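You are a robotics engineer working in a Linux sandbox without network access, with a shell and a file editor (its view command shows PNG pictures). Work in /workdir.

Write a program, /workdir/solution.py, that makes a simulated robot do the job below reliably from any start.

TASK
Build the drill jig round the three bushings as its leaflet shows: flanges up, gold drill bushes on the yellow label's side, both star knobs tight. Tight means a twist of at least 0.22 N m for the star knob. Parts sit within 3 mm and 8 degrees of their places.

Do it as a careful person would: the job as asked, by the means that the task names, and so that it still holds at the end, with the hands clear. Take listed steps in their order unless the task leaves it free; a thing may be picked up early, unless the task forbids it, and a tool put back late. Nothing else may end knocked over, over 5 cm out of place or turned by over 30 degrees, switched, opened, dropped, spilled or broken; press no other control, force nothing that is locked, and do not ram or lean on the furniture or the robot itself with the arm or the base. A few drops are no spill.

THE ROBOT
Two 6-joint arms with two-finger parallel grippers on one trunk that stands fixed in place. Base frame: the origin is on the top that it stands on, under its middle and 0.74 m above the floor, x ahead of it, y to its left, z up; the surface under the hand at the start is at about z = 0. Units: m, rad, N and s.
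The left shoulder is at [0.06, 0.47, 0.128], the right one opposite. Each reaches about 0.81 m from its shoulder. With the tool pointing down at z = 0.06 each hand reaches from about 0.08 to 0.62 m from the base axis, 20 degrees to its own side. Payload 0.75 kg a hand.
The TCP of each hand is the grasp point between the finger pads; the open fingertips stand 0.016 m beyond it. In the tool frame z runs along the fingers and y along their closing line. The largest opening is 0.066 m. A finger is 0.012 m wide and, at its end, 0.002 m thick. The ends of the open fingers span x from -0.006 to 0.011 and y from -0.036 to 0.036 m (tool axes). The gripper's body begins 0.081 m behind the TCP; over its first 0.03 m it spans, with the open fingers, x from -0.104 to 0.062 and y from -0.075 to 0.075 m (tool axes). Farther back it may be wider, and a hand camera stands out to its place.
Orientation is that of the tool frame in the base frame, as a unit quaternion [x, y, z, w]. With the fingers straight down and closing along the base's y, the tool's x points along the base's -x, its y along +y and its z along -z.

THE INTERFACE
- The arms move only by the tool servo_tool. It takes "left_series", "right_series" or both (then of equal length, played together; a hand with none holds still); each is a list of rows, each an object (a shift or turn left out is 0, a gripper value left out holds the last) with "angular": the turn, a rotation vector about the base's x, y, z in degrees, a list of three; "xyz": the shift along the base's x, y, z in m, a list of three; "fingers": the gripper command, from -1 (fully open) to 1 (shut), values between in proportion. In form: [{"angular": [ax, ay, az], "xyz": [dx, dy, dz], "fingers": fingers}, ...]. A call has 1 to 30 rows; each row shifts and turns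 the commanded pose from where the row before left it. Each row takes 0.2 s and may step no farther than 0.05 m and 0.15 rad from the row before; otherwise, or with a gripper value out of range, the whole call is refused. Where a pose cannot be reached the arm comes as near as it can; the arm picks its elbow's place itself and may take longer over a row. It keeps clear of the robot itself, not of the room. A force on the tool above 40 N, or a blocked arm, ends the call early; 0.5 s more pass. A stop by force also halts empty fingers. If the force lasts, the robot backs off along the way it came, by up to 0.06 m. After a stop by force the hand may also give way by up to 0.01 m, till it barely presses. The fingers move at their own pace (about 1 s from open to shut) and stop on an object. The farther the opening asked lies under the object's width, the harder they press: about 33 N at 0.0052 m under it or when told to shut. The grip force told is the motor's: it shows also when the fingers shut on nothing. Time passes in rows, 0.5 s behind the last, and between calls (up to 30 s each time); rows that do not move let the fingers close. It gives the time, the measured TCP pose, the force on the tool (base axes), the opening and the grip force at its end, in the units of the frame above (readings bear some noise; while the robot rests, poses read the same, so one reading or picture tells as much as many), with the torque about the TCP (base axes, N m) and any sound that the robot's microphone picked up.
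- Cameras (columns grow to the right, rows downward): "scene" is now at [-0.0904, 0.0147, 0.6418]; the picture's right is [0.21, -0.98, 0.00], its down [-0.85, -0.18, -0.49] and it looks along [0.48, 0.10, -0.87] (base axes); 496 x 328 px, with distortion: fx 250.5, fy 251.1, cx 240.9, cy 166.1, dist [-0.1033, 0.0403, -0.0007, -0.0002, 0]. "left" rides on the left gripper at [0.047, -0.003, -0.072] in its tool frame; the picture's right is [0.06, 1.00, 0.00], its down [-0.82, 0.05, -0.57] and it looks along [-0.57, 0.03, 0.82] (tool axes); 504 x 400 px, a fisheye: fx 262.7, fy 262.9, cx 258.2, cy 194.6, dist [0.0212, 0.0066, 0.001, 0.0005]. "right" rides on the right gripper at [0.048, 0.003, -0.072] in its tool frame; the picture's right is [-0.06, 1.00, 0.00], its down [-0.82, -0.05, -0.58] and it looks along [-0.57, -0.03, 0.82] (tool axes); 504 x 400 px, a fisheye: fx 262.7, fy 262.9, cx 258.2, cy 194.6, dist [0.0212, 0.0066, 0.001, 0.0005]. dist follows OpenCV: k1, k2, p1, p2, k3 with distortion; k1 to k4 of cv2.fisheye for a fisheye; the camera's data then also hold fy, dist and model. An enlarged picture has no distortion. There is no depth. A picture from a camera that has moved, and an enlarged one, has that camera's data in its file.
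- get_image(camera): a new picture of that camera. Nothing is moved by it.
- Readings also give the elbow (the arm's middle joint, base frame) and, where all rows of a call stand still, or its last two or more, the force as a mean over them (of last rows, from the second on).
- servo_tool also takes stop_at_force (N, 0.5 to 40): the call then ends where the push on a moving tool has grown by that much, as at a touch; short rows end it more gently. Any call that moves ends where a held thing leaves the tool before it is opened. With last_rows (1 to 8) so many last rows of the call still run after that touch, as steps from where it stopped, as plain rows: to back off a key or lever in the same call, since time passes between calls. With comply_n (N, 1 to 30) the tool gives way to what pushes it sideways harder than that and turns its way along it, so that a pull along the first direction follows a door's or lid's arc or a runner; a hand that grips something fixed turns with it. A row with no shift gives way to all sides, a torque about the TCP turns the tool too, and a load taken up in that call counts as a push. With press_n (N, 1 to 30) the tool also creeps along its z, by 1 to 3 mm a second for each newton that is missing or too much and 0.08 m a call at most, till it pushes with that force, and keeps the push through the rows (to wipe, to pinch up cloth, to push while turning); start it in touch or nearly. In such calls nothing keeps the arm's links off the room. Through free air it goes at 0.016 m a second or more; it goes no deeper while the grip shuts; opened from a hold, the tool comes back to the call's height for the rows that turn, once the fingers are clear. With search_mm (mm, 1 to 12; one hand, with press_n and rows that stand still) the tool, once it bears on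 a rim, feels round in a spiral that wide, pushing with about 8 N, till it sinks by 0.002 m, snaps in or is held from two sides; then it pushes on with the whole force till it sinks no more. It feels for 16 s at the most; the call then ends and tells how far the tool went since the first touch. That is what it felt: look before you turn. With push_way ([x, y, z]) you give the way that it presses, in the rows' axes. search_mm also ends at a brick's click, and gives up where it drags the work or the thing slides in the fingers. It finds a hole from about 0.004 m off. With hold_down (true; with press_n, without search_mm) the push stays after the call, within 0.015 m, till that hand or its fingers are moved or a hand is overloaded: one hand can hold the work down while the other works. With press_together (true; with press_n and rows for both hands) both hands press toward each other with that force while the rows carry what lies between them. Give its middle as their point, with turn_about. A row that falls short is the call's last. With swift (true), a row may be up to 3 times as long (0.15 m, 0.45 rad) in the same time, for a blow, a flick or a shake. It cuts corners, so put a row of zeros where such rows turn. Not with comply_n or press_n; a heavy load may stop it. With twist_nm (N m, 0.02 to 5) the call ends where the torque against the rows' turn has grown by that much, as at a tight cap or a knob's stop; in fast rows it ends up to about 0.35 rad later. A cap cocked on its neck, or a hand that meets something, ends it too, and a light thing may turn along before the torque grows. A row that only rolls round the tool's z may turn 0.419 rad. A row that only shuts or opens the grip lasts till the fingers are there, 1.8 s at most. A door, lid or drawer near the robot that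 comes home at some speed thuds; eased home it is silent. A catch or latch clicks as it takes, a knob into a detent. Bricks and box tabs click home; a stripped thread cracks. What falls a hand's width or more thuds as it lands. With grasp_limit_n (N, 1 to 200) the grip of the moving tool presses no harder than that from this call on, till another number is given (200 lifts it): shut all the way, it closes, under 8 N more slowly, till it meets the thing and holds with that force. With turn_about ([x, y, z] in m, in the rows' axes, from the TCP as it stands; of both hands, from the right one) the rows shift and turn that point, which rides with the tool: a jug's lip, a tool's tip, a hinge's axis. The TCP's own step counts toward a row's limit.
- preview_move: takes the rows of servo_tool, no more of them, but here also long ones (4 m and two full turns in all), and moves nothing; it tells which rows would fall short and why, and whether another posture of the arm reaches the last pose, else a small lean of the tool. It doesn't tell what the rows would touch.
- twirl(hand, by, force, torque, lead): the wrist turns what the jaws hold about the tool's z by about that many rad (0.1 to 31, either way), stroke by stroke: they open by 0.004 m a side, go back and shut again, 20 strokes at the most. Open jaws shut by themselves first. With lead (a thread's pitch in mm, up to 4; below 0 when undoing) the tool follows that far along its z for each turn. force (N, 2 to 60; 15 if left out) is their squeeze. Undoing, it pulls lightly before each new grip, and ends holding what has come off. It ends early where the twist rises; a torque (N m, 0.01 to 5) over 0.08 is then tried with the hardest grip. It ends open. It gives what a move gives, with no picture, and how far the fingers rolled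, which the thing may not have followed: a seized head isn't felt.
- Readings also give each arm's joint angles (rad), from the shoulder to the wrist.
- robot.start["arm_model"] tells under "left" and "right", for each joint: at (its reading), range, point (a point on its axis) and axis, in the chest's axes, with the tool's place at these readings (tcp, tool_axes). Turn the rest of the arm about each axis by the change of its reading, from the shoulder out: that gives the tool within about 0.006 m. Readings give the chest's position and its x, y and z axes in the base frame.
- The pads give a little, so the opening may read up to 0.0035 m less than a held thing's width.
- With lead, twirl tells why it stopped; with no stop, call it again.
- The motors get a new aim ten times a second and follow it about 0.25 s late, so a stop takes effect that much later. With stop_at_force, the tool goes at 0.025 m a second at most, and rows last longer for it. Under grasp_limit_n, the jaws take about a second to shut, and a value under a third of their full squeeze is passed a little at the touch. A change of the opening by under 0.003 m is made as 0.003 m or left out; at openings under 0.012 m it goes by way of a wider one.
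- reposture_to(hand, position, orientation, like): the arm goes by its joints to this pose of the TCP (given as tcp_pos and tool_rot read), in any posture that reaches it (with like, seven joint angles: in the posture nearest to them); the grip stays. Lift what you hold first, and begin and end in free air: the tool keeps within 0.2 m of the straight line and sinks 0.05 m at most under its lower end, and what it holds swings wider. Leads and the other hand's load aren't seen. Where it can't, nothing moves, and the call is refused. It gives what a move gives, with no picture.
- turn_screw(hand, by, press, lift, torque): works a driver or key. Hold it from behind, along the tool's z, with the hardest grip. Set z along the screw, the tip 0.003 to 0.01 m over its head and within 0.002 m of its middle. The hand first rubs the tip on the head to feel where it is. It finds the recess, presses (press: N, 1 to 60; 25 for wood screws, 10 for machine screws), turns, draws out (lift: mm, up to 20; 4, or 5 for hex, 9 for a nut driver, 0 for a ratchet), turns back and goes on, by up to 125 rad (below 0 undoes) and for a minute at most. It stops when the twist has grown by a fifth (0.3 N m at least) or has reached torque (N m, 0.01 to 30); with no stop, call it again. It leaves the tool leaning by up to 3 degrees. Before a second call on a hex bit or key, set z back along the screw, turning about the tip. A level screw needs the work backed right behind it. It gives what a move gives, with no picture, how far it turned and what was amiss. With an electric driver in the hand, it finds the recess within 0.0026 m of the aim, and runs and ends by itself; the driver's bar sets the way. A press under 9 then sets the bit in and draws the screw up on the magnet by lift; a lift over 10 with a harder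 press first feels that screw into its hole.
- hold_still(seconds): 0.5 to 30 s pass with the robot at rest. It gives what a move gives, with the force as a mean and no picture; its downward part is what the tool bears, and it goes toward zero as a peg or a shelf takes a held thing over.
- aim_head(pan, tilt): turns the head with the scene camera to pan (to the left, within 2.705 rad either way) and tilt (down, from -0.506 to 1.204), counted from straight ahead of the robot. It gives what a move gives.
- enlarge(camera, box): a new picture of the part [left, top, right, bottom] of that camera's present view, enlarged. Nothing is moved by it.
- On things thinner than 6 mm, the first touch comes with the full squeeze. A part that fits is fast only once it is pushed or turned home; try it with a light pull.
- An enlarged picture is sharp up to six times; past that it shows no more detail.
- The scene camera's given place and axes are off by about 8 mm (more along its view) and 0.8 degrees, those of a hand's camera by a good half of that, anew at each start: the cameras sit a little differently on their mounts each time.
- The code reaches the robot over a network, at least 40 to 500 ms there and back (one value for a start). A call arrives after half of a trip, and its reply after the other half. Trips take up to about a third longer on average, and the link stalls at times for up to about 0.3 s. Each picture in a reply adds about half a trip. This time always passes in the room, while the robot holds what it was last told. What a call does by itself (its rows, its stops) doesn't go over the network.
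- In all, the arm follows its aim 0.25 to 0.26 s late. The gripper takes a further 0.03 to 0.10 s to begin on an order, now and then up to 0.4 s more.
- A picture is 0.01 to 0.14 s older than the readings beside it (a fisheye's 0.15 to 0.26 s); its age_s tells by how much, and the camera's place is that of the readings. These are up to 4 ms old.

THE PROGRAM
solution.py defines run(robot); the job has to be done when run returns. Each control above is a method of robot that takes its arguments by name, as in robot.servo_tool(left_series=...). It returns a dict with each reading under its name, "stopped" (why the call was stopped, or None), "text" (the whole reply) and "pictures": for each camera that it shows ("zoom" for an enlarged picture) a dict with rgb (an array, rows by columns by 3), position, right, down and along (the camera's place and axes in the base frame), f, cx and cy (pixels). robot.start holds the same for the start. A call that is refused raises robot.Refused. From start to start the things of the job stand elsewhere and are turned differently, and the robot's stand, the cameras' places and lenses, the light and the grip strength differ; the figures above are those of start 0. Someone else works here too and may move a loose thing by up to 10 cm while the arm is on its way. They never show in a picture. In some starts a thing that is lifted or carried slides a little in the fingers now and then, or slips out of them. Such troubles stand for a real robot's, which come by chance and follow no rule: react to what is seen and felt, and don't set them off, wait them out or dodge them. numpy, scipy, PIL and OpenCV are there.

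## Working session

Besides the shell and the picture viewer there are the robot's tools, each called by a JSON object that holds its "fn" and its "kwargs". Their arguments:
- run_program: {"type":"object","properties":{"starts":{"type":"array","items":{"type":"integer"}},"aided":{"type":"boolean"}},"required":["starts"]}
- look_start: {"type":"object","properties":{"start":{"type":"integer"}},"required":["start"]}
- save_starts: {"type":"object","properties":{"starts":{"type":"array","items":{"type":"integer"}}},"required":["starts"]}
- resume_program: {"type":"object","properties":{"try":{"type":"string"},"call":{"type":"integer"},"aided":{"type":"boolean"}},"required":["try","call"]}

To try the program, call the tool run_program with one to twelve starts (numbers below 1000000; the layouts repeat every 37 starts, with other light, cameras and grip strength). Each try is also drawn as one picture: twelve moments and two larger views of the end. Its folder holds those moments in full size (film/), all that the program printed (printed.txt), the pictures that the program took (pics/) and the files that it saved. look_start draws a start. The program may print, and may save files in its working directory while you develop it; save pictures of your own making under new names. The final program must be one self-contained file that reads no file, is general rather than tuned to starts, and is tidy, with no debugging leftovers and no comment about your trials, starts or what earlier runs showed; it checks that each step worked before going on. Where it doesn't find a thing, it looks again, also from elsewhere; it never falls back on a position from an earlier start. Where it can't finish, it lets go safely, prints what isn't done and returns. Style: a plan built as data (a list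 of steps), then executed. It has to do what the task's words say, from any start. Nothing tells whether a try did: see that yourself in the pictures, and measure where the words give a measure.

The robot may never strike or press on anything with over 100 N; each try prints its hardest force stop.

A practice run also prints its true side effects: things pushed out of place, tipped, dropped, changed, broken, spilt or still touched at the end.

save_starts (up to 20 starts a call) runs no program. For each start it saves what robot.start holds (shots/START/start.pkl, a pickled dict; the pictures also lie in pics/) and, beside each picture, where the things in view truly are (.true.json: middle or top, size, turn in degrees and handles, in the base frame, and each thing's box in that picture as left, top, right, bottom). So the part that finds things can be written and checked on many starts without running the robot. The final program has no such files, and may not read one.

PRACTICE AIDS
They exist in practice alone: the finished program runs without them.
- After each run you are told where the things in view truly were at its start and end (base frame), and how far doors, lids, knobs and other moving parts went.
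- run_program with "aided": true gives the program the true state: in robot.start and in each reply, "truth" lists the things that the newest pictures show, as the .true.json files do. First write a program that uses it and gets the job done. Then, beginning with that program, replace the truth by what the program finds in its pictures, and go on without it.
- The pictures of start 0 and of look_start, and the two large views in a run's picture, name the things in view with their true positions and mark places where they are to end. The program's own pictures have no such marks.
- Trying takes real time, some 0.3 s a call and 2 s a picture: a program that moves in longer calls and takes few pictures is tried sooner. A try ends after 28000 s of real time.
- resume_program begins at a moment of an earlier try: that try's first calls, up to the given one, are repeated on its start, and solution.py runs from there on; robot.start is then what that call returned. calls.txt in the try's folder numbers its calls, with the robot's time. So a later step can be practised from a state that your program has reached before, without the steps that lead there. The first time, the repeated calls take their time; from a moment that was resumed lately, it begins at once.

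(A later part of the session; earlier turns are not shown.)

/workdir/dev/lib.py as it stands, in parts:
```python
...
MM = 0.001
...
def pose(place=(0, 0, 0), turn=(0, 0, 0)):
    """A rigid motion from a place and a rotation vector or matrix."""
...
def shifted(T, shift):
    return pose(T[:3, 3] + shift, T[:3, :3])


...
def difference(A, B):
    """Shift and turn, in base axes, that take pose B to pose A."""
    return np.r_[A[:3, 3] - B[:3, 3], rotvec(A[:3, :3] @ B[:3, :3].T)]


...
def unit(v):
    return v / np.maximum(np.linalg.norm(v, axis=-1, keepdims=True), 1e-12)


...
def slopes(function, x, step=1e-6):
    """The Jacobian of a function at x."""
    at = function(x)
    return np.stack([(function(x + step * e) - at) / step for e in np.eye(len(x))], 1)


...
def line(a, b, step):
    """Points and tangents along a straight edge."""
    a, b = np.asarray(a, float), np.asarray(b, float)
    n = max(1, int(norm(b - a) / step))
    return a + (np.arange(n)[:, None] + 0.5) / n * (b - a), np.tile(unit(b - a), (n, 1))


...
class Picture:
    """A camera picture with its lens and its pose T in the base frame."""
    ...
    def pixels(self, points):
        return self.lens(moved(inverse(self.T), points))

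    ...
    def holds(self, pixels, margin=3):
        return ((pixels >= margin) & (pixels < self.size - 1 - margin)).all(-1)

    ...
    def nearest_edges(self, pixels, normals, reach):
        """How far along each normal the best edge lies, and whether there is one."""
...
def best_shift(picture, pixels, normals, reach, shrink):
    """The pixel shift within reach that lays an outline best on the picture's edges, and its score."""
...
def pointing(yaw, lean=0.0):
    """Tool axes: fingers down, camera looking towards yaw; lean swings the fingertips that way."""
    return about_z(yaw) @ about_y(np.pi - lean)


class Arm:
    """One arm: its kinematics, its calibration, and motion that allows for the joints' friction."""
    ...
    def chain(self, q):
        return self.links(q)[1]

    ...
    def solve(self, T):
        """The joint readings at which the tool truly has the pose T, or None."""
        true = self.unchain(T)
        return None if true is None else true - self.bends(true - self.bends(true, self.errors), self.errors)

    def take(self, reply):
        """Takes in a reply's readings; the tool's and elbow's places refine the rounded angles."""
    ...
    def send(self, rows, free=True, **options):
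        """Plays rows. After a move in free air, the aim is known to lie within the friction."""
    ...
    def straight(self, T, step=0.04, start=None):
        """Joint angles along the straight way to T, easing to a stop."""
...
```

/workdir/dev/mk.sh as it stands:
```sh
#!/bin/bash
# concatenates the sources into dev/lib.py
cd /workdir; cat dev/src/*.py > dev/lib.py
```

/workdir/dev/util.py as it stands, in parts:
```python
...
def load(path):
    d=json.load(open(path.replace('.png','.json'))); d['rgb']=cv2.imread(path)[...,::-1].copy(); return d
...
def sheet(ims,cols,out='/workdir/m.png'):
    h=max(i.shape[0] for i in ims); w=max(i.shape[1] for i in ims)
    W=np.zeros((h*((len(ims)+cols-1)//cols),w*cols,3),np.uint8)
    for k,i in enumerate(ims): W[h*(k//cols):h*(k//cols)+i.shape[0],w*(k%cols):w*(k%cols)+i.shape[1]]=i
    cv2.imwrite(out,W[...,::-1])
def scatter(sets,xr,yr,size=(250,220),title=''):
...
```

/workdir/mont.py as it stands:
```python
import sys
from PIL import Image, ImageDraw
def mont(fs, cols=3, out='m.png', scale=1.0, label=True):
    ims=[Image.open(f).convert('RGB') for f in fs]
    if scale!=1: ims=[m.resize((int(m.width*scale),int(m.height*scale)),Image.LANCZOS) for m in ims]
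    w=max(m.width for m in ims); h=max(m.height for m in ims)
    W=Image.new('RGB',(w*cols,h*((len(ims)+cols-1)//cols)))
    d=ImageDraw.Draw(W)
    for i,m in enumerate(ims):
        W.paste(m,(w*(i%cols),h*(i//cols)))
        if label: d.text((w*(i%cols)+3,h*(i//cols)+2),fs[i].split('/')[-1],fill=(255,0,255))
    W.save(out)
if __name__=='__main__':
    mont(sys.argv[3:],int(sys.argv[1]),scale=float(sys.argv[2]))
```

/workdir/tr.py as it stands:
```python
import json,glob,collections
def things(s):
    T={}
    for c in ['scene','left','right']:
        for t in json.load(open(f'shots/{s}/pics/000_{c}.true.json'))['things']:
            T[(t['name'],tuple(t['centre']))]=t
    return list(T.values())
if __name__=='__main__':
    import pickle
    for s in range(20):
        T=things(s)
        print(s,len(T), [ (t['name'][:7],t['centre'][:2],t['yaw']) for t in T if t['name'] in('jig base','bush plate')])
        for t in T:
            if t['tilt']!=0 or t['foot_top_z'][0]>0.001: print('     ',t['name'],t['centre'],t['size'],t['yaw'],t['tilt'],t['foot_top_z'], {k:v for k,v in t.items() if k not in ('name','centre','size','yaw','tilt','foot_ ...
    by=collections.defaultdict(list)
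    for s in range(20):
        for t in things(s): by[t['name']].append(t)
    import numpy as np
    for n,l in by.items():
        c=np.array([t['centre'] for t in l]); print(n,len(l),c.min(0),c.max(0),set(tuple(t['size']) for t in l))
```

View /workdir/m.png

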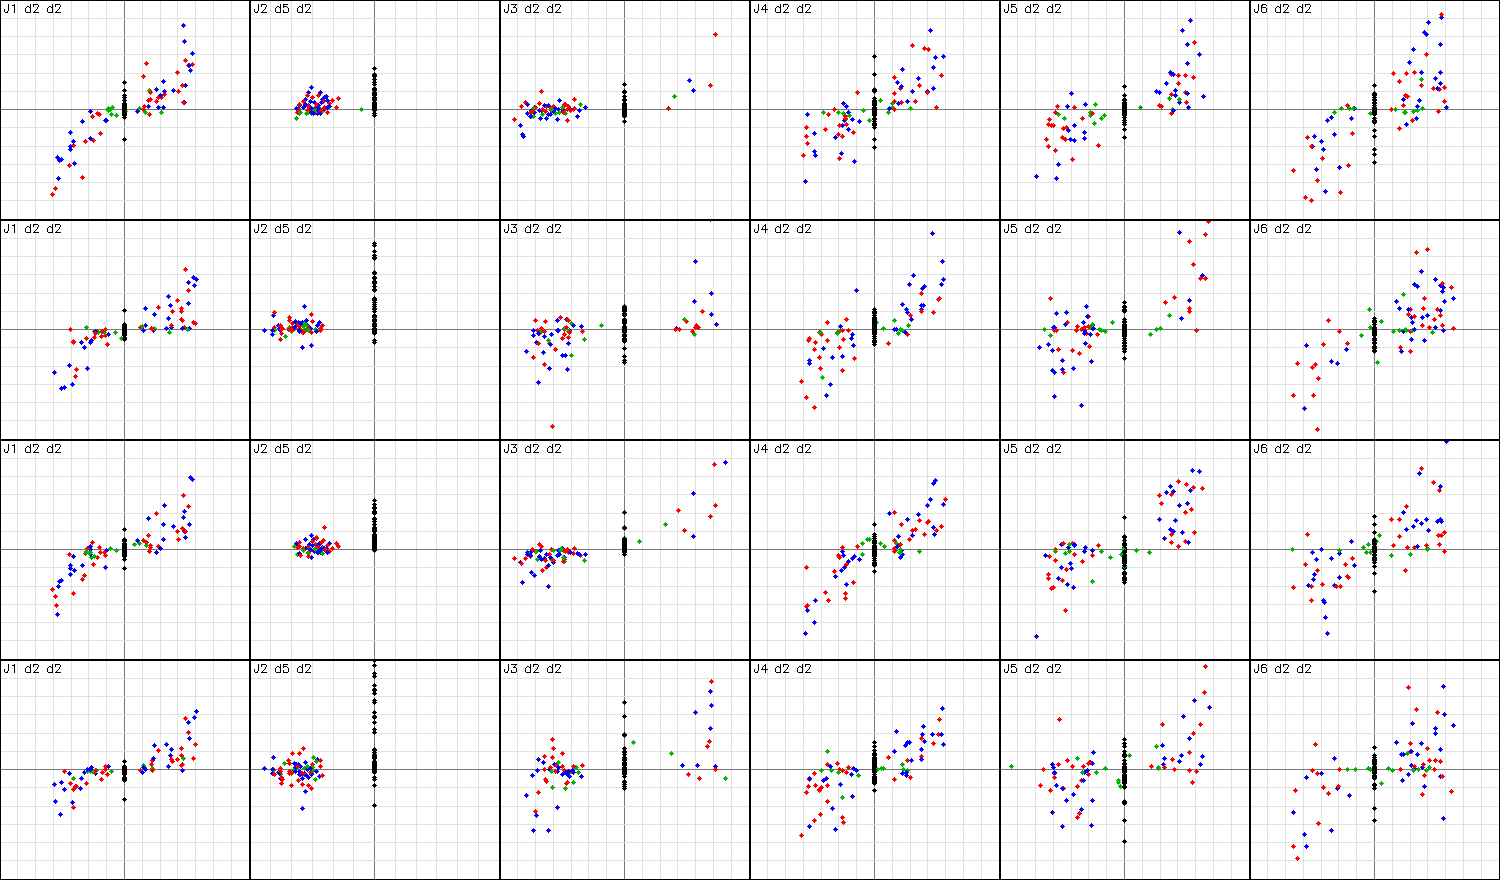

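```bash
cd /workdir/dev; cat > v2.py <<'E'
from util import *
L=pickle.load(open('/workdir/runs/010_start9/log.pkl','rb'))
q0=L[0][2]; S=[l for l in L[1:70]]
ims=[]
for j in range(6):
    A=np.array([(l[2][-1]-q0)[j]*1e3 for l in S]); Q=np.array([(l[3]-q0)[j]*1e3 for l in S]); t=np.arange(len(S))
    m=(Q.max()+Q.min())/2; r=40 if j==1 else 20
    im=scatter([((t,A),(255,0,0)),((t,Q),(0,0,255))],(-1,len(S)),(m-r,m+r),size=(1500,200),title='J%d'%(j+1))
    f=lambda x,y:(int((x+1)/(len(S)+1)*1499),int((m+r-y)/(2*r)*199))
    for k in range(len(S)-1):
        cv2.line(im,f(k,A[k]),f(k+1,A[k+1]),(255,150,150)); cv2.line(im,f(k,Q[k]),f(k+1,Q[k+1]),(0,0,255))
    ims.append(im)
sheet(ims,1)
E
python3 v2.py
```

```text
(no output)
```

View /workdir/m.png

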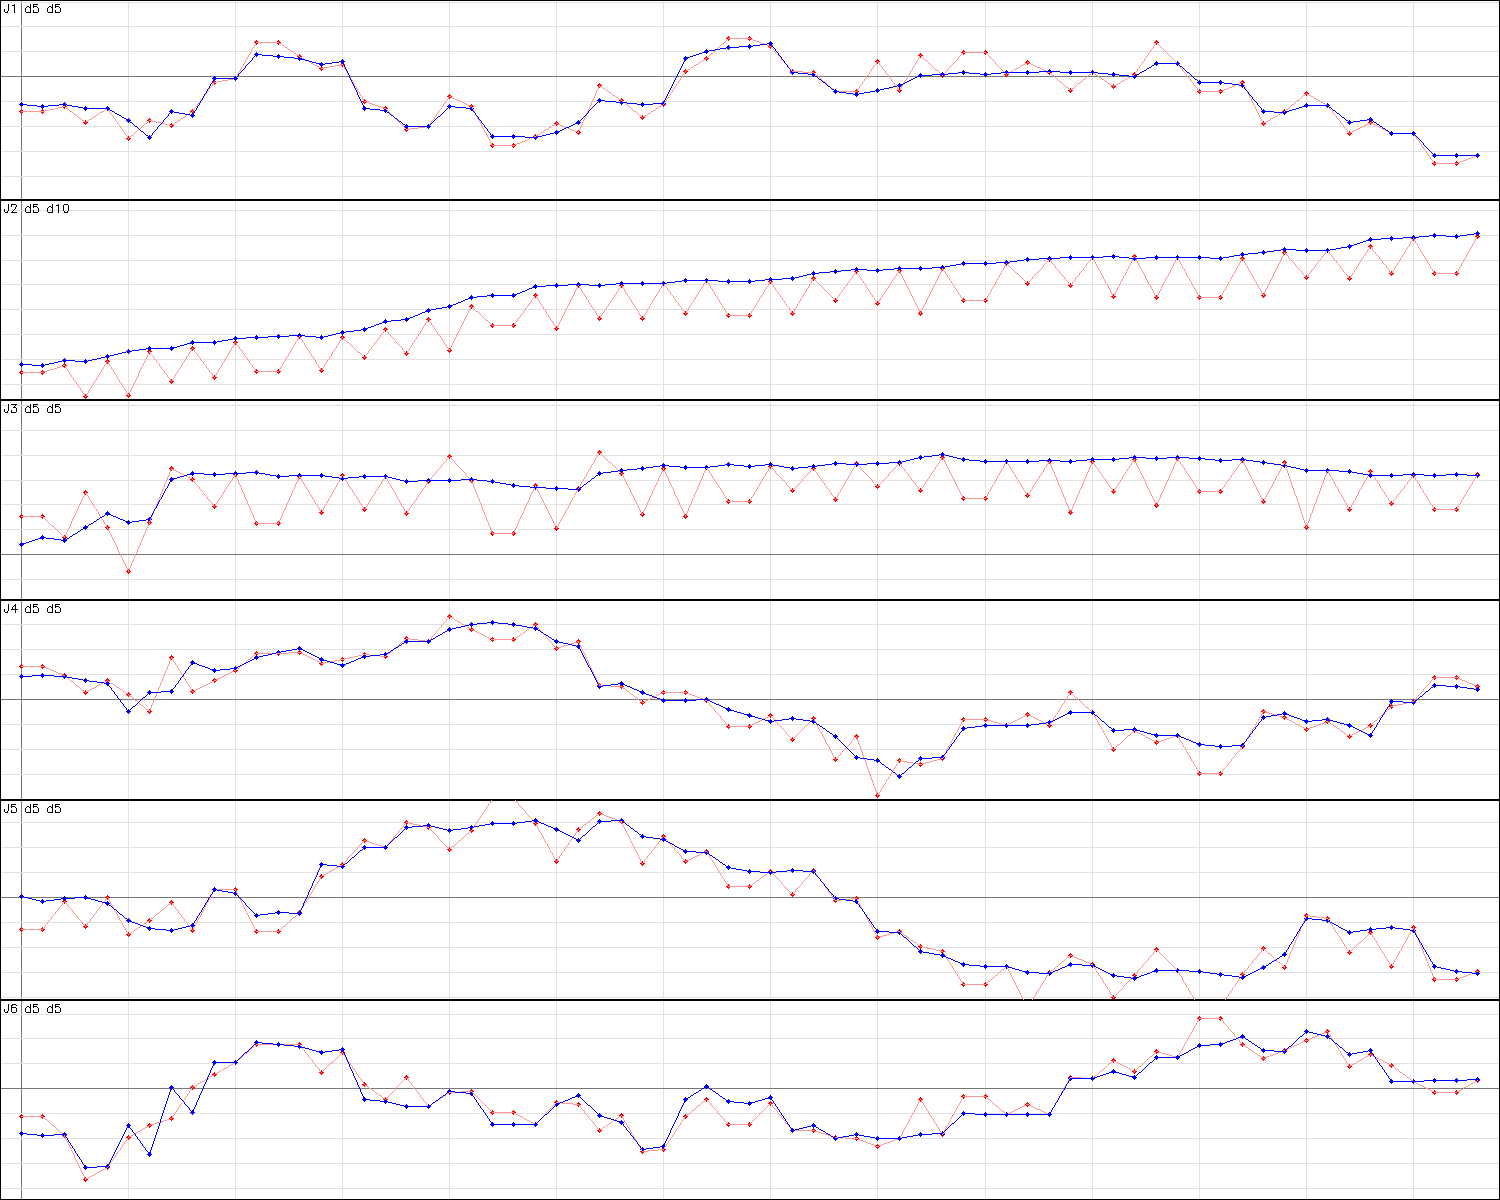

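```bash
cd /workdir; cat > dev/t1.py <<'E'


def run(robot):
    import pickle
    np.set_printoptions(precision=1, suppress=True, linewidth=200)
    rng=np.random.default_rng(1); log=[]; out=open('log.txt','w')
    A={h:Arm(robot,h) for h in('left','right')}
    for h,a in A.items():
        a.send(a.rows(a.straight(pose((0.33,-a.sign*0.47,0.26),pointing(0)))))
    a=A['left']
    for r_,b_ in ((0.33,-0.5),(0.52,-0.9)):
        T=pose(a.shoulder*[1,1,0]+[r_*np.cos(b_),r_*np.sin(b_),0.15],pointing(b_+0.3,0))
        a.send(a.rows(a.straight(T)))
        aim=a.solve(T); T=a.chain(aim)
        a.take(robot.reposture_to(hand='left',position=list(T[:3,3]),orientation=list(Rotation.from_matrix(T[:3,:3]).as_quat()),like=list(np.insert(aim,2,0))))
        q0=aim.copy()
        def go(aims):
            nonlocal aim
            rows=[]
            for n in aims:
                c=difference(a.chain(n),a.chain(aim)); aim=n
                rows.append({'xyz':list(c[:3]),'angular':list(np.degrees(c[3:]))})
            a.take(robot.servo_tool(left_series=rows))
        back=np.array([.02,-.06,-.04,.03,.04,.03])
        for name,sg,prof in (('fast',1,[.5,0]),('eased',1,[.6,.3,.15,.05,0]),('slow',1,list(np.linspace(1,0,13)[1:]**2)),('slow-',-1,list(np.linspace(1,0,13)[1:]**2)),('lin',1,list(np.linspace(1,0,21)[1:]))):
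            E=[];X=[];H=[]
            for k in range(8):
                off=rng.uniform(-1,1,6)*0.003*(k>=4); g=q0+off
                go([g+sg*back*.5,g+sg*back,g+sg*back,g+sg*back]+[g+sg*back*s for s in prof])
                E.append((a.q-g)*1e3); X.append(difference(a.chain(a.q),a.chain(g))*1e3)
                if k%4==0: q1=a.q; a.take(robot.hold_still(seconds=2)); H.append((a.q-q1)*1e3)
            E=np.array(E);X=np.array(X)
            print(r_,name,'mean',E.mean(0),'same',E[:4].std(0,ddof=1),'var',E[4:].std(0,ddof=1),'xyz',X.std(0,ddof=1)[:3].round(2).tolist(),'creep',np.mean(H,0),file=out)
        a.aim=aim
    out.close()
E
bash dev/mk.sh; cat dev/lib.py dev/t1.py > solution.py
```

```text
(no output)
```

{"fn": "run_program", "kwargs": {"starts": [9,3]}}

```text
start 9: the program ran to its end; ended at 333 s after 106 calls; force stops 0; side effects: none; picture: runs/011_start9/film.png
truly, at the start (base frame, m): jig base middle [0.407, -0.148, 0.045], turned -97.0 degrees; locating spigot middle [0.164, -0.178, 0.022], turned 15.0 degrees; undrilled bushing middle [0.383, 0.212, 0.013], turned 112.0 degrees; gold drill bush middle [0.49, -0.463, 0.011], turned 133.0 degrees; black drill bush middle [0.279, -0.141, 0.011], turned 89.0 degrees; locating spigot middle [0.498, -0.335, 0.022], turned -41.0 degrees; undrilled bushing middle [0.212, 0.105, 0.013], turned 36.0 degrees; gold drill bush middle [0.139, -0.354, 0.011], turned 56.0 degrees; black drill bush middle [0.364, -0.489, 0.011], turned 84.0 degrees; locating spigot middle [0.453, -0.391, 0.022], turned -29.0 degrees; undrilled bushing middle [0.197, 0.319, 0.013], turned 13.0 degrees; gold drill bush middle [0.375, -0.537, 0.011], turned -35.0 degrees; black drill bush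 middle [0.166, -0.235, 0.007], turned 80.0 degrees; bush plate middle [0.225, -0.12, 0.006], turned -90.0 degrees; spacer pillar middle [0.289, -0.032, 0.018], turned -7.0 degrees; slotted washer middle [0.145, 0.02, 0.005], turned -164.0 degrees
truly, at the end (base frame, m): jig base middle [0.407, -0.148, 0.045], turned -97.0 degrees; locating spigot middle [0.164, -0.178, 0.022], turned 15.0 degrees; undrilled bushing middle [0.383, 0.212, 0.013], turned 112.0 degrees; gold drill bush middle [0.49, -0.463, 0.011], turned 133.0 degrees; black drill bush middle [0.279, -0.141, 0.011], turned 89.0 degrees; locating spigot middle [0.498, -0.335, 0.022], turned -41.0 degrees; undrilled bushing middle [0.212, 0.105, 0.013], turned 36.0 degrees; gold drill bush middle [0.139, -0.354, 0.011], turned 56.0 degrees; black drill bush middle [0.364, -0.489, 0.011], turned 84.0 degrees; locating spigot middle [0.453, -0.391, 0.022], turned -29.0 degrees; undrilled bushing middle [0.197, 0.319, 0.013], turned 13.0 degrees; gold drill bush middle [0.375, -0.537, 0.011], turned -35.0 degrees; black drill bush middle [0.166, -0.235, 0.007], turned 80.0 degrees; bush plate middle [0.225, -0.12, 0.006], turned -90.0 degrees; spacer pillar middle [0.289, -0.032, 0.018], turned -7.0 degrees; slotted washer middle [0.145, 0.02, 0.005], turned -164.0 degrees

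start 3: the program ran to its end; ended at 337 s after 106 calls; force stops 0; side effects: none; picture: runs/011_start3/film.png
truly, at the start (base frame, m): jig base middle [0.285, 0.08, 0.045], turned -90.0 degrees; locating spigot middle [0.446, -0.217, 0.022], turned 118.0 degrees; undrilled bushing middle [0.202, 0.385, 0.013], turned 127.0 degrees; gold drill bush middle [0.112, -0.017, 0.011], turned -91.0 degrees; black drill bush middle [0.179, 0.0, 0.011], turned -18.0 degrees; locating spigot middle [0.426, 0.037, 0.022], turned 66.0 degrees; undrilled bushing middle [0.285, 0.341, 0.013], turned -127.0 degrees; gold drill bush middle [0.243, -0.087, 0.011], turned -34.0 degrees; black drill bush middle [0.139, -0.132, 0.011], turned 18.0 degrees; locating spigot middle [0.211, -0.334, 0.022], turned 44.0 degrees; undrilled bushing middle [0.211, 0.464, 0.013], turned -17.0 degrees; gold drill bush middle [0.161, 0.063, 0.023], turned 169.0 degrees; black drill bush middle [0.152, -0.223, 0.011], turned -149.0 degrees; bush plate middle [0.166, 0.179, 0.006], turned -105.0 degrees; spacer pillar middle [0.4, 0.309, 0.018], turned -161.0 degrees; slotted washer middle [0.378, 0.245, 0.005], turned 176.0 degrees
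truly, at the end (base frame, m): jig base middle [0.285, 0.08, 0.045], turned -90.0 degrees; locating spigot middle [0.446, -0.217, 0.022], turned 118.0 degrees; undrilled bushing middle [0.202, 0.385, 0.013], turned 127.0 degrees; gold drill bush middle [0.112, -0.017, 0.011], turned -91.0 degrees; black drill bush middle [0.179, 0.0, 0.011], turned -18.0 degrees; locating spigot middle [0.426, 0.037, 0.022], turned 66.0 degrees; undrilled bushing middle [0.285, 0.341, 0.013], turned -127.0 degrees; gold drill bush middle [0.243, -0.087, 0.011], turned -34.0 degrees; black drill bush middle [0.139, -0.132, 0.011], turned 18.0 degrees; locating spigot middle [0.211, -0.334, 0.022], turned 44.0 degrees; undrilled bushing middle [0.211, 0.464, 0.013], turned -17.0 degrees; gold drill bush middle [0.161, 0.063, 0.023], turned 169.0 degrees; black drill bush middle [0.152, -0.223, 0.011], turned -149.0 degrees; bush plate middle [0.166, 0.179, 0.006], turned -105.0 degrees; spacer pillar middle [0.4, 0.309, 0.018], turned -161.0 degrees; slotted washer middle [0.378, 0.245, 0.005], turned 176.0 degrees
```

```bash
cd /workdir; cat runs/011_start*/log.txt
```

```text
0.33 fast mean [ 1.9 -1.7  0.1  4.7  1.4  0.1] same [1.7 2.6 2.6 1.4 0.4 2.7] var [1.7 1.1 3.3 0.4 1.9 1.3] xyz [0.7, 0.53, 0.61] creep [-0.5  2.9  1.4 -1.3 -1.4 -0.6]
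0.33 eased mean [ 3.6 -0.5 -0.8  2.1  1.2  3.1] same [0.5 1.7 2.9 1.5 3.4 1.3] var [2.1 2.5 2.9 2.3 1.7 2.6] xyz [0.74, 0.26, 0.77] creep [-0.9  1.7  1.5  0.1 -0.5 -1. ]
0.33 slow mean [ 2.2  0.6 -0.8  1.6  0.6  2.8] same [1.6 1.7 1.7 2.8 2.7 2.7] var [2.  1.  1.8 2.  2.  2.7] xyz [0.15, 0.3, 0.39] creep [-0.8  1.3  1.6 -0.1 -0.3 -0.9]
0.33 slow- mean [-5.  37.2  5.3  0.   4.3 -5.1] same [0.3 1.1 0.8 0.5 0.9 1.3] var [0.8 2.9 2.  1.7 3.1 1.3] xyz [0.36, 0.3, 0.58] creep [ 0.6 -2.3 -2.2  0.2  0.1 -0.2]
0.33 lin mean [ 3.5  4.9 -3.1 -0.5  1.1  3.6] same [1.  2.5 3.6 0.9 2.3 2.2] var [1.3 0.8 2.3 1.4 2.6 2. ] xyz [0.36, 0.35, 1.36] creep [-0.   0.8  1.4 -0.5 -0.3  0.1]
0.52 fast mean [ 2.2  4.  -0.9  1.5  2.8  1.4] same [2.5 5.8 7.  1.6 3.2 1.4] var [1.8 1.8 1.5 3.5 0.9 3. ] xyz [1.04, 0.53, 1.22] creep [-1.1  1.8  3.7 -0.5 -2.6  0.1]
0.52 eased mean [3.2 5.1 2.  1.  0.4 2.7] same [0.8 1.8 2.8 1.4 3.  1.2] var [1.6 4.  2.4 0.9 4.5 1.9] xyz [0.53, 0.53, 1.02] creep [-0.4  1.2  1.9 -0.2 -0.9  0.4]
0.52 slow mean [ 1.7 10.1 -2.4  4.9  6.3  1.3] same [0.4 2.7 4.3 2.  3.8 0.9] var [0.8 1.4 1.3 2.8 2.9 3.3] xyz [0.7, 0.61, 0.83] creep [-0.3  0.7  0.6 -0.2  0.  -0.1]
0.52 slow- mean [-3.7 54.9 -3.7 -2.4 10.8 -5.9] same [1.2 2.5 2.8 1.7 1.8 3. ] var [1.5 2.7 4.6 1.5 3.3 2. ] xyz [0.81, 0.54, 1.21] creep [ 0.3 -1.5 -1.5  0.8  1.   0.2]
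0.52 lin mean [ 2.8 10.9  2.7  0.6 -0.3 -0.1] same [0.6 1.7 2.9 1.1 1.3 0.8] var [0.7 2.3 4.5 1.3 5.3 1.9] xyz [0.45, 0.47, 2.12] creep [-0.4  1.6  1.5 -0.  -0.2  0.3]
0.33 fast mean [ 1.5 -2.1 -2.   4.4  3.5  1.8] same [2.1 1.2 2.4 1.7 2.5 0.8] var [1.5 1.2 3.7 1.8 3.8 2.5] xyz [0.67, 0.5, 0.81] creep [-1.5  1.7  2.8 -0.4 -2.5 -1.7]
0.33 eased mean [ 1.2 -0.6 -2.8  3.   4.3  1.9] same [1.3 1.3 0.3 2.1 1.2 2. ] var [2.  1.  1.7 2.8 0.9 2.2] xyz [0.39, 0.33, 0.31] creep [-0.1  0.6  2.6 -0.2 -1.2 -0.1]
0.33 slow mean [ 0.5  1.7 -2.8  3.4  3.6 -0.4] same [1.6 1.6 2.9 2.2 2.5 2.6] var [1.2 1.7 1.3 2.2 1.9 2.3] xyz [0.54, 0.6, 0.42] creep [-1.6  1.9  0.8  0.3 -0.5 -1.3]
0.33 slow- mean [-3.9 36.5  5.8 -2.5  2.9 -4.8] same [1.7 1.5 2.2 2.  2.1 2.5] var [1.1 1.9 2.5 0.5 1.6 3.3] xyz [0.34, 0.4, 0.84] creep [ 0.9 -1.3 -1.8 -0.3  0.2 -0.5]
0.33 lin mean [ 0.   5.4 -4.9  3.   3.   1.2] same [1.1 2.1 2.1 0.8 2.7 2.8] var [0.9 0.8 3.5 1.7 4.  2.2] xyz [0.26, 0.51, 1.1] creep [-0.   2.2  1.5 -0.5 -1.2  0.6]
0.52 fast mean [ 2.6  3.8 -4.   3.8  8.   1. ] same [2.2 2.5 5.8 1.6 5.9 3. ] var [0.6 2.  5.4 1.6 4.5 1.7] xyz [0.51, 0.62, 0.87] creep [-0.4  0.8  3.4 -1.2 -2.  -0.2]
0.52 eased mean [2.2 4.2 3.6 3.2 0.3 2.3] same [1.2 6.7 7.5 1.1 6.6 0.9] var [0.9 2.9 7.4 1.2 4.9 1.2] xyz [0.45, 0.39, 1.12] creep [-0.6  0.9  1.4 -1.6 -0.2 -0.2]
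0.52 slow mean [ 1.5 10.6 -4.1  3.7  7.4 -0.5] same [0.8 3.9 3.7 1.4 3.7 2.2] var [1.5 4.4 4.  1.7 3.3 2. ] xyz [0.81, 0.44, 1.63] creep [-0.4  0.4  1.  -0.5 -0.8 -0.2]
0.52 slow- mean [-2.9 53.9 -1.7 -1.   9.3 -6.7] same [0.7 4.1 2.2 1.1 3.2 0.6] var [0.7 2.9 3.6 2.9 4.2 2.3] xyz [0.41, 0.52, 1.15] creep [ 0.6 -1.3 -1.2 -0.2 -0.7 -0.2]
0.52 lin mean [ 1.8 10.2  4.   1.4 -0.4 -2.6] same [1.2 3.6 3.  2.5 1.6 1.5] var [1.1 2.1 3.3 1.7 4.7 1.2] xyz [0.64, 0.36, 1.94] creep [-0.2  1.2 -0.7 -0.1  0.2 -0.2]
```

```bash
cd /workdir/dev; cat > f1.py <<'E'
from util import *
L=pickle.load(open('/workdir/runs/009_start9/log.pkl','rb'))
F=[l for l in L if l[0]=='fingers']
print([l[1] for l in F])
ims=[]
for l in (F[0],F[2],F[3],F[4]):
    im=l[2]['rgb'][110:330,120:400]; im=(255*(im/255.)**0.45).astype(np.uint8)
    ims.append(cv2.resize(im,None,fx=2.7,fy=2.7,interpolation=cv2.INTER_CUBIC))
sheet(ims,2,'/workdir/m1.png')
S=[l for l in L if l[0]=='side']; ims=[]
for l in (S[0],S[2],S[3]):
    im=l[4]['rgb'][280:504,110:400]; im=(255*np.clip(im/110.,0,1)**0.55).astype(np.uint8)
    ims.append(cv2.resize(im,None,fx=2.6,fy=2.6,interpolation=cv2.INTER_CUBIC)[::-1,::-1])
sheet(ims,2)
E
python3 f1.py
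```

```text
[0.066, 0.0499, 0.0329, 0.0201, 0.0, 0.066]
```

View /workdir/m1.png

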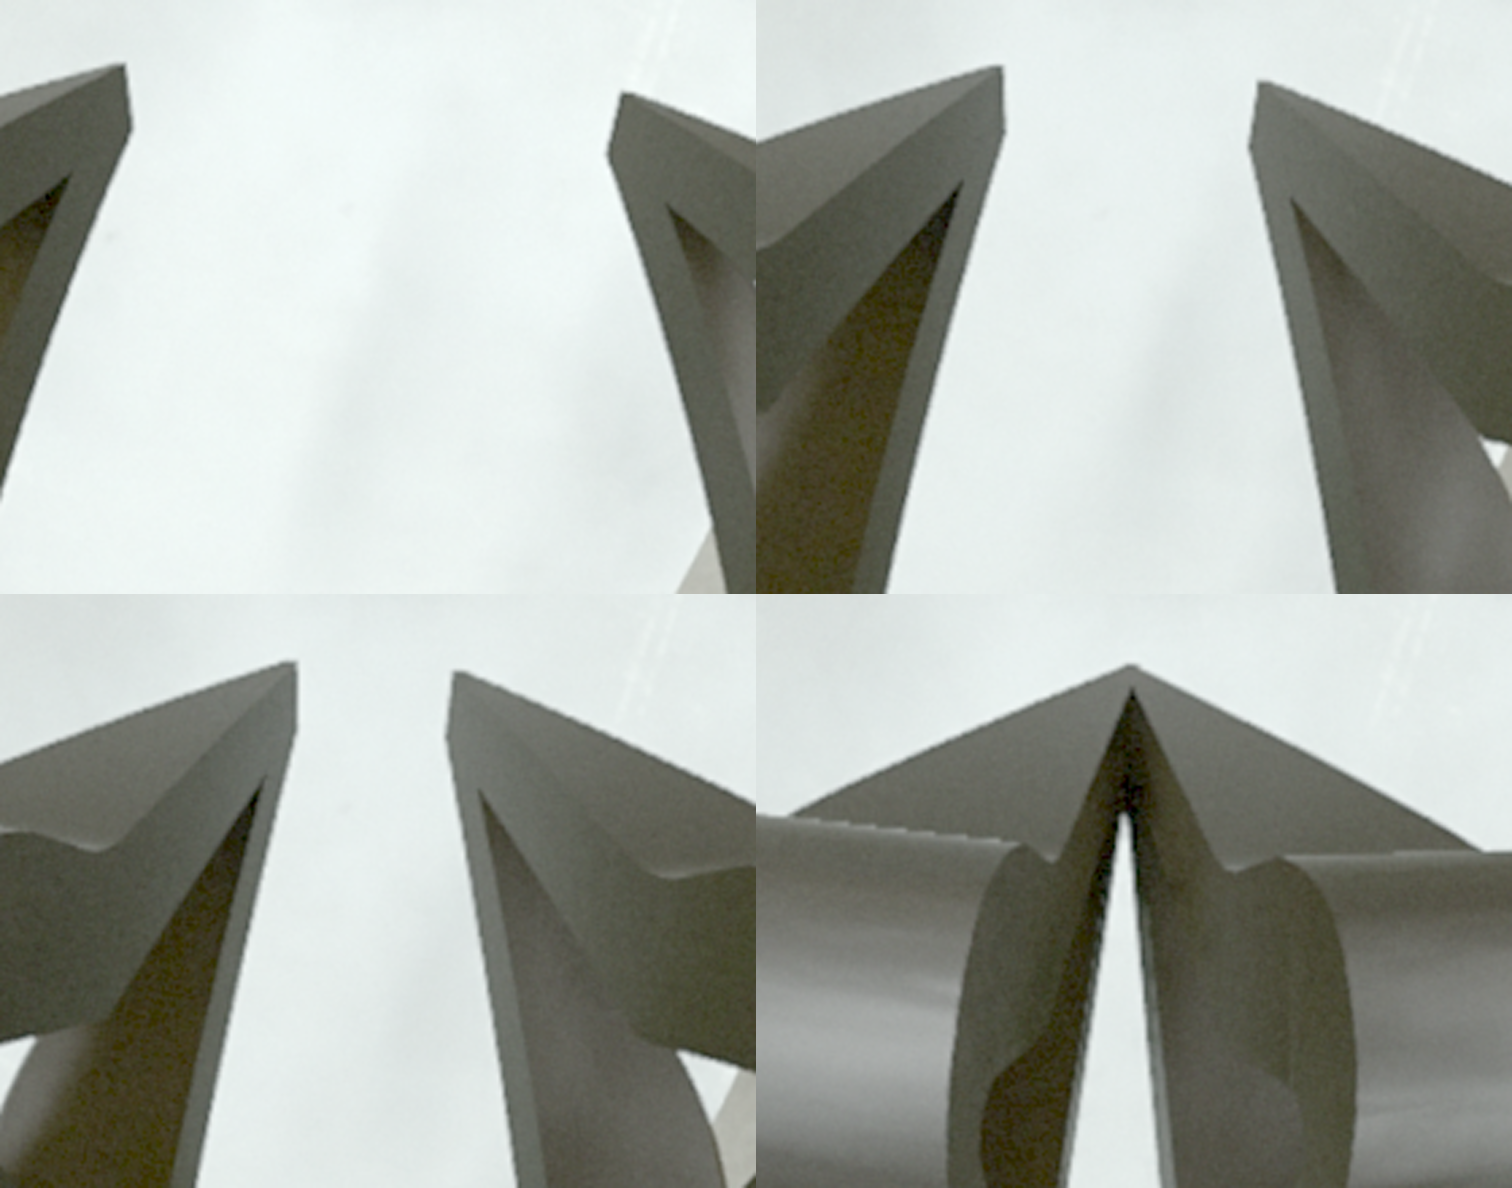

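View /workdir/m.png

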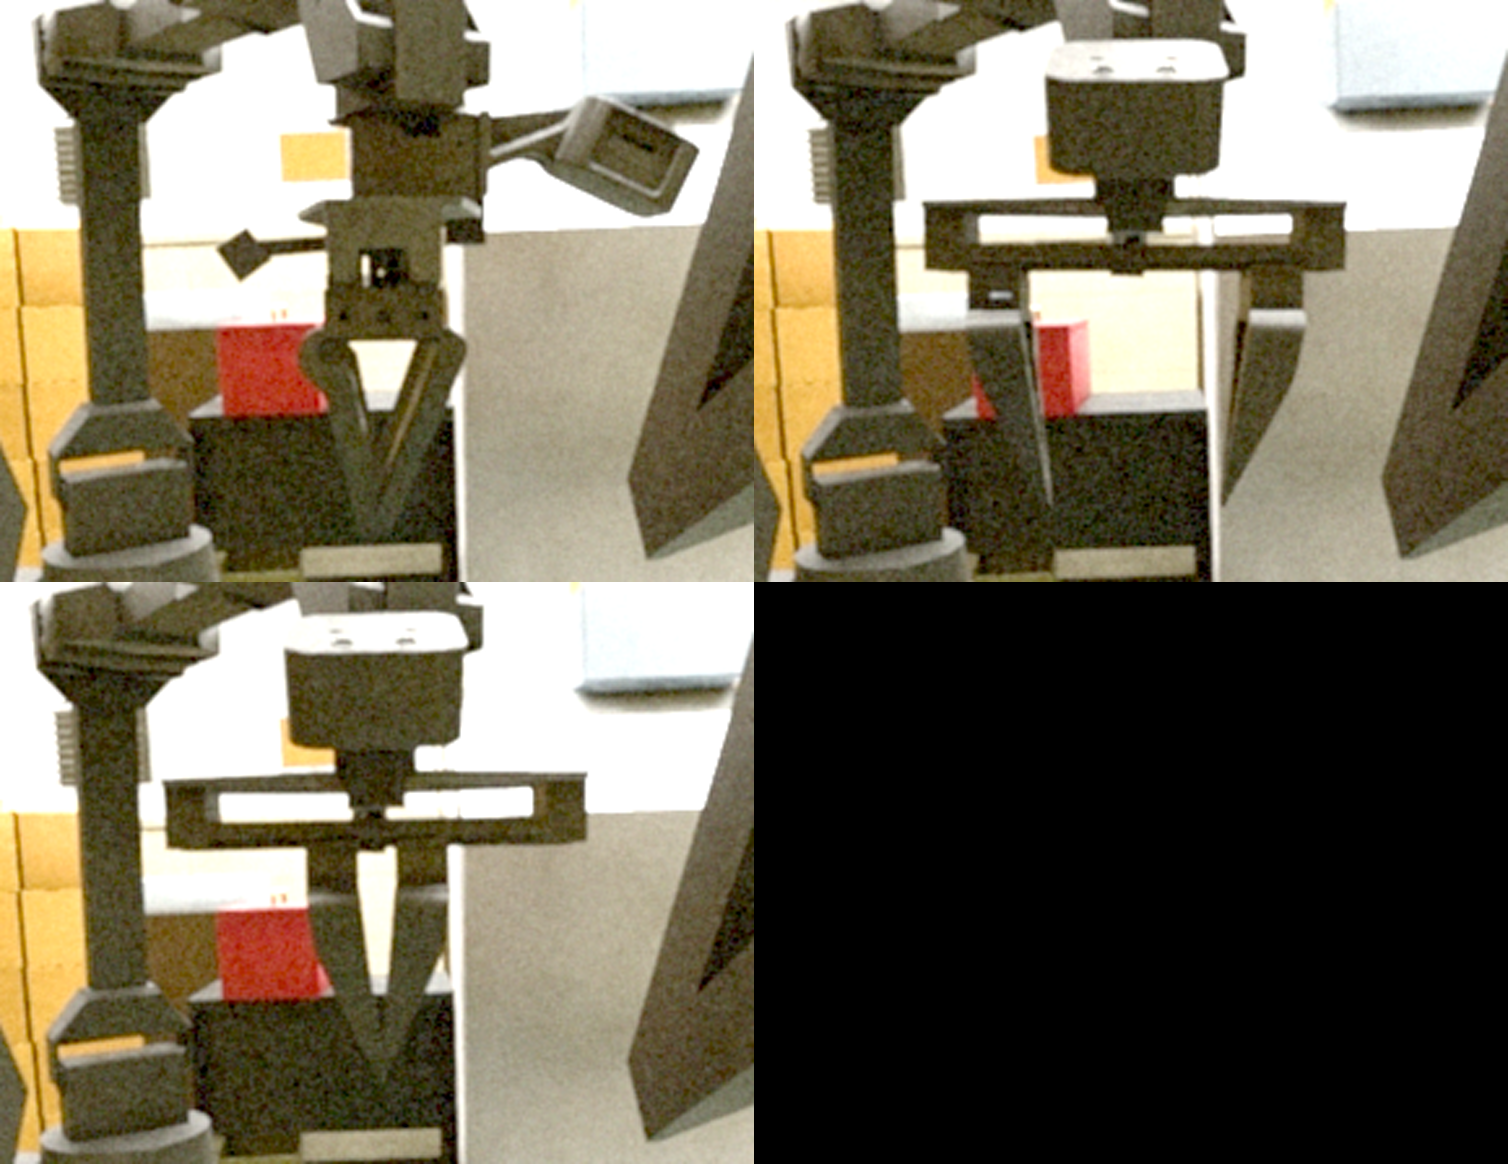

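```bash
cd /workdir/dev; cat > f2.py <<'E'
from util import *
class R: pass
def mount(st,h):
    r=R(); r.start=st; return Arm(r,h).mount
L=pickle.load(open('/workdir/runs/009_start9/log.pkl','rb'))
F=[l for l in L if l[0]=='fingers']
sts=[pickle.load(open('/workdir/shots/%d/start.pkl'%s,'rb')) for s in range(20)]
views=[(Picture(l[2]),l[1],0) for l in F[:5]]; M=[mount(sts[9],'left')]
for s in range(20):
    for h in('left','right'):
        M.append(mount(sts[s],h)); views.append((Picture(sts[s]['pictures'][h]),sts[s][h+'_width'],len(M)-1))
print(np.array([m[:3,3] for m in M])[:9]*1e3)
def lines(g,w):
    xa,xb,zt,y0,xb2,yi,xa2,yo,t=g; out=[]
    for s in(-1,1):
        P=lambda x,y,z:np.array([x*MM,s*(y*MM+w/2),z*MM])
        if w>0.01: out.append(line(P(xa,y0,zt),P(xb,y0,zt),1e9)[:0] or (P(xa,y0,zt),P(xb,y0,zt),8))
        if w>0.01: out.append((P(xb,y0,zt),P(xb2,yi,-30),16))
        out.append((P(xa,t,zt),P(xa2,yo,-15),16))
    pts=np.vstack([a+(np.arange(n)[:,None]+.7)/(n+.4)*(b-a) for a,b,n in out]); tan=np.vstack([np.tile(unit(b-a),(n,1)) for a,b,n in out])
    return pts,tan
g=np.array([5,-5,16,0,-22,5,17,14,1.]); E=np.zeros((len(M),6)); sp=np.r_[[.004]*3,[.007]*3]
def cam(k,e): return shifted(M[k],e[:3])@pose(turn=e[3:])
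def proj(p,w,k,e,g):
    p.T=cam(k,e); pts,tan=lines(g,w); u=p.pixels(pts); n=unit(p.pixels(pts+1e-4*tan)-u)[:,::-1]*[-1,1]; return u,n
# coarse: grid over the camera shift
for p,w,k in views[:1]+views[5:]:
    best=None
    for dz in np.arange(-9,10,1.5)*MM:
        e=np.r_[-.57*dz,0,.82*dz,0,0,0]; u,n=proj(p,w,k,e,g); ok=p.holds(u); sh,sc=best_shift(p,u[ok],n[ok],30,2)
        if best is None or sc>best[0]: best=sc,e,sh
    sc,e,sh=best; e[:3]-=M[k][:3,:2]@sh*0.1/262; E[k]=e
for reach in (10,8,6,4,3,2,2):
    obs=[]
    for p,w,k in views:
        u,n=proj(p,w,k,E[k],g); d,ok=p.nearest_edges(u,n,reach); ok&=p.holds(u); obs.append((u+d[:,None]*n,n,ok))
    def res(x):
        g_,E_=x[:9],x[9:].reshape(-1,6)*sp; r=[]
        for (p,w,k),(t,n,ok) in zip(views,obs):
            p.T=cam(k,E_[k]); d=((p.pixels(lines(g_,w)[0])-t)*n).sum(1)*ok/(reach/4); r.append(d/np.sqrt(1+d*d/4))
        return np.concatenate(r+[x[9:]])
    x=np.r_[g,(E/sp).ravel()]
    for it in range(3):
        J=slopes(res,x,1e-4); x=x-np.linalg.lstsq(J,res(x),rcond=None)[0]
    g,E=x[:9],x[9:].reshape(-1,6)*sp; print(reach,g.round(2),np.sqrt((res(x)**2).mean())*reach/4,np.mean([o[2].mean() for o in obs]))
print(E.std(0)*1e3,E.mean(0)*1e3,E[0]*1e3,E[19]*1e3, E[3]*1e3,E[4]*1e3)
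ims=[]
for p,w,k in views[:5]+views[5:12]:
    im=p.rgb.copy(); u,n=proj(p,w,k,E[k],g)
    for q in u: cv2.circle(im,tuple(np.round(q).astype(int)),1,(0,255,0),-1)
    ims.append(im[100:])
sheet(ims,3)
E
time python3 f2.py
```

```text
[[ 47.0945  -3.0081 -72.7134]
 [ 47.5749  -2.9047 -72.5407]
 [ 48.3088   2.2948 -71.068 ]
 [ 47.6164  -2.3737 -72.5756]
 [ 48.52     3.137  -71.0299]
 [ 47.136   -3.0356 -72.4461]
 [ 46.9208   3.4204 -71.1827]
 [ 47.403   -3.1093 -72.0204]
 [ 46.7958   3.2522 -71.2497]]
10 [  9.04  -0.83  16.83   0.03 -17.92   4.71  16.08  16.62  -0.73] 1.038214715926288 0.8973611111111109
8 [  9.41  -0.78  16.91   0.02 -17.85   4.67  15.79  13.56  -0.19] 0.6078267229922485 0.9913888888888889
6 [  9.3   -0.81  16.94   0.04 -17.78   4.65  15.77  13.96   0.13] 0.452529602886915 0.9913888888888889
4 [  9.29  -0.78  17.01   0.04 -17.83   4.69  15.79  13.99   0.23] 0.3202117557790962 0.988611111111111
3 [  9.3   -0.72  16.99   0.04 -17.77   4.7   15.83  14.04   0.34] 0.261753152773945 0.988611111111111
2 [  9.5   -0.46  17.     0.03 -17.63   4.74  16.    14.3    0.5 ] 0.21098111761448984 0.9877777777777779
2 [  9.49  -0.48  16.93   0.03 -17.61   4.73  15.99  14.21   0.53] 0.2076993799646903 0.9869444444444445
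[3.4706 2.9717 4.3985 4.5058 4.7189 6.4917] [ 0.3196 -0.3063  0.0396 -0.2273  0.5347  0.842 ] [-3.2208  0.7005  5.2497  1.6418  1.3318  0.4096] [-2.9904  0.4382  5.0195  0.1294  3.5594  1.5274] [-1.159  -1.7794  5.9022 -4.2727 -0.652   0.5119] [ 2.1464 -0.6983  6.4456  0.6573 -3.411   8.8135]
real	0m39.825s
user	0m42.321s
sys	0m0.306s
```

View /workdir/m.png

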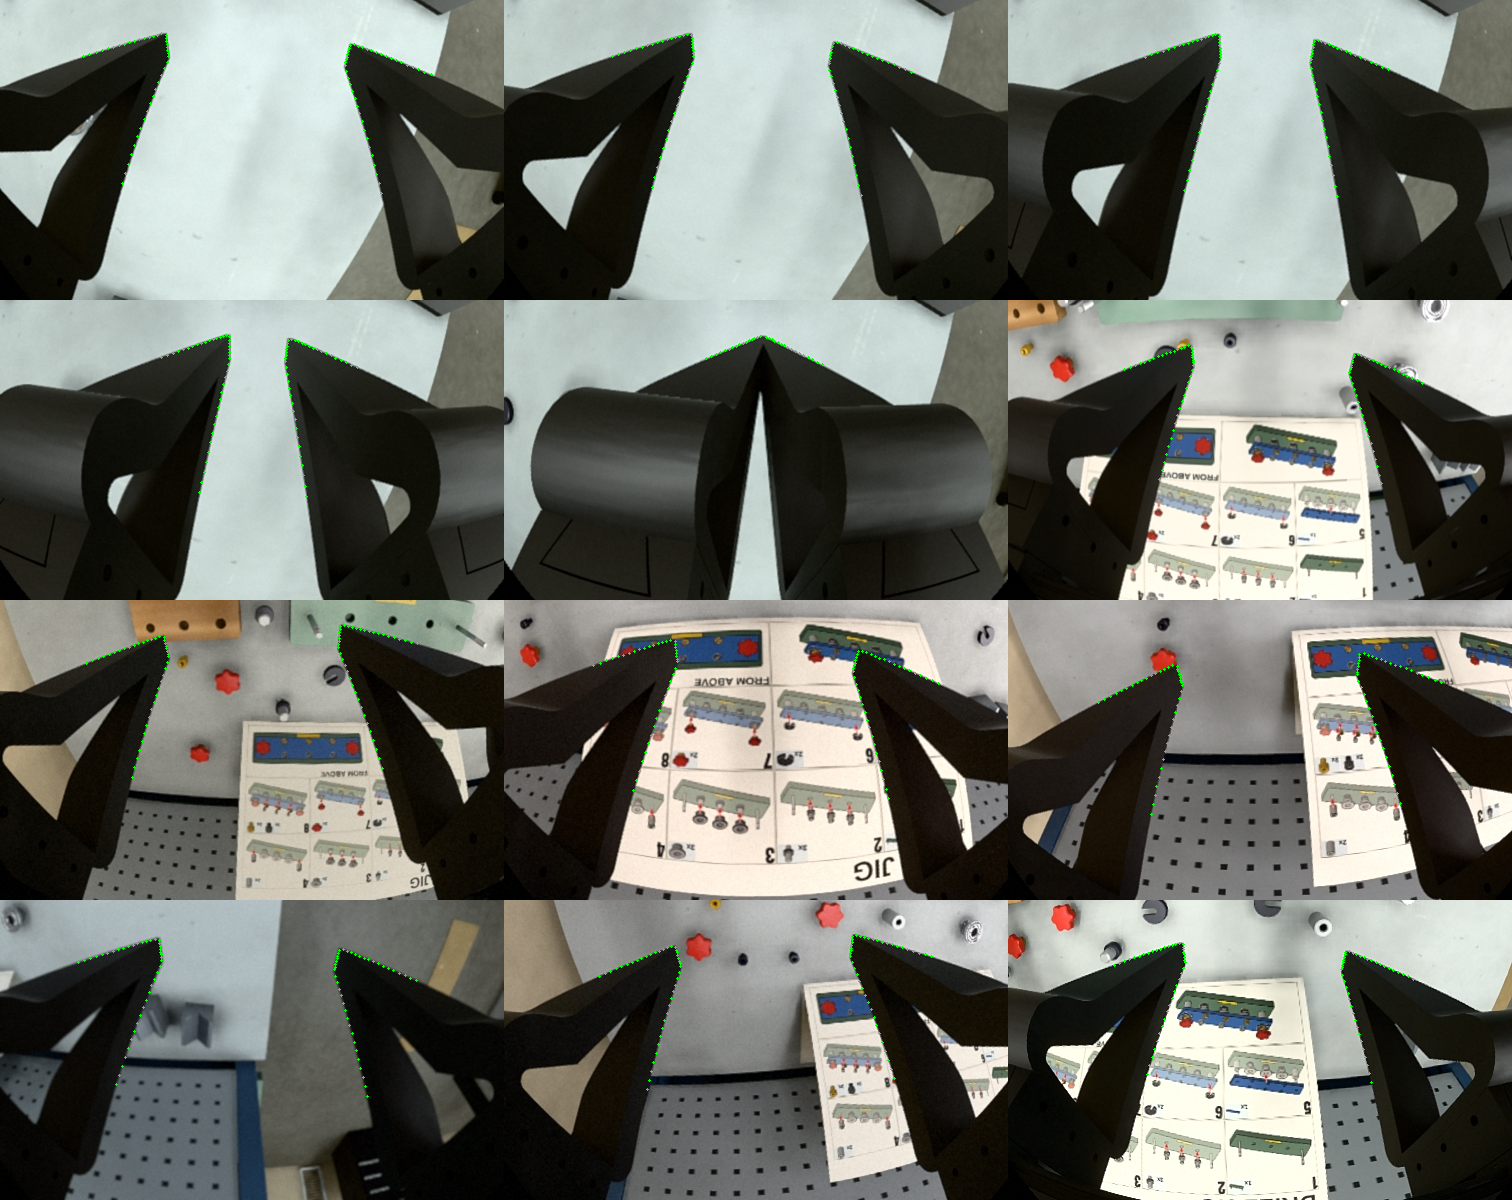

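```bash
cd /workdir; python3 mont.py 4 0.85 $(for i in $(seq 0 19); do echo shots/$i/pics/000_scene.png; done); python3 - <<'E'
import sys; sys.path.insert(0,'.')
from tr import *
import numpy as np
seen={}
for s in range(20):
    for t in things(s):
        seen.setdefault(t['name'],[]).append((s,t))
for n,l in seen.items():
    print(n,len(l),set(tuple(t['size']) for s,t in l if t['tilt']==0))
for n in ('jig leaflet','bush block'):
    for s,t in seen.get(n,[])[:20]: print(s,{k:v for k,v in t.items() if k not in('box','name')})
E
```

```text
jig base 20 {(0.28, 0.08, 0.09)}
locating spigot 60 {(0.024, 0.024, 0.044)}
undrilled bushing 60 {(0.044, 0.044, 0.026)}
gold drill bush 60 {(0.015, 0.015, 0.021)}
black drill bush 59 {(0.015, 0.015, 0.021)}
bush plate 20 {(0.27, 0.056, 0.012)}
spacer pillar 21 {(0.022, 0.022, 0.036)}
slotted washer 20 {(0.034, 0.033, 0.009)}
```

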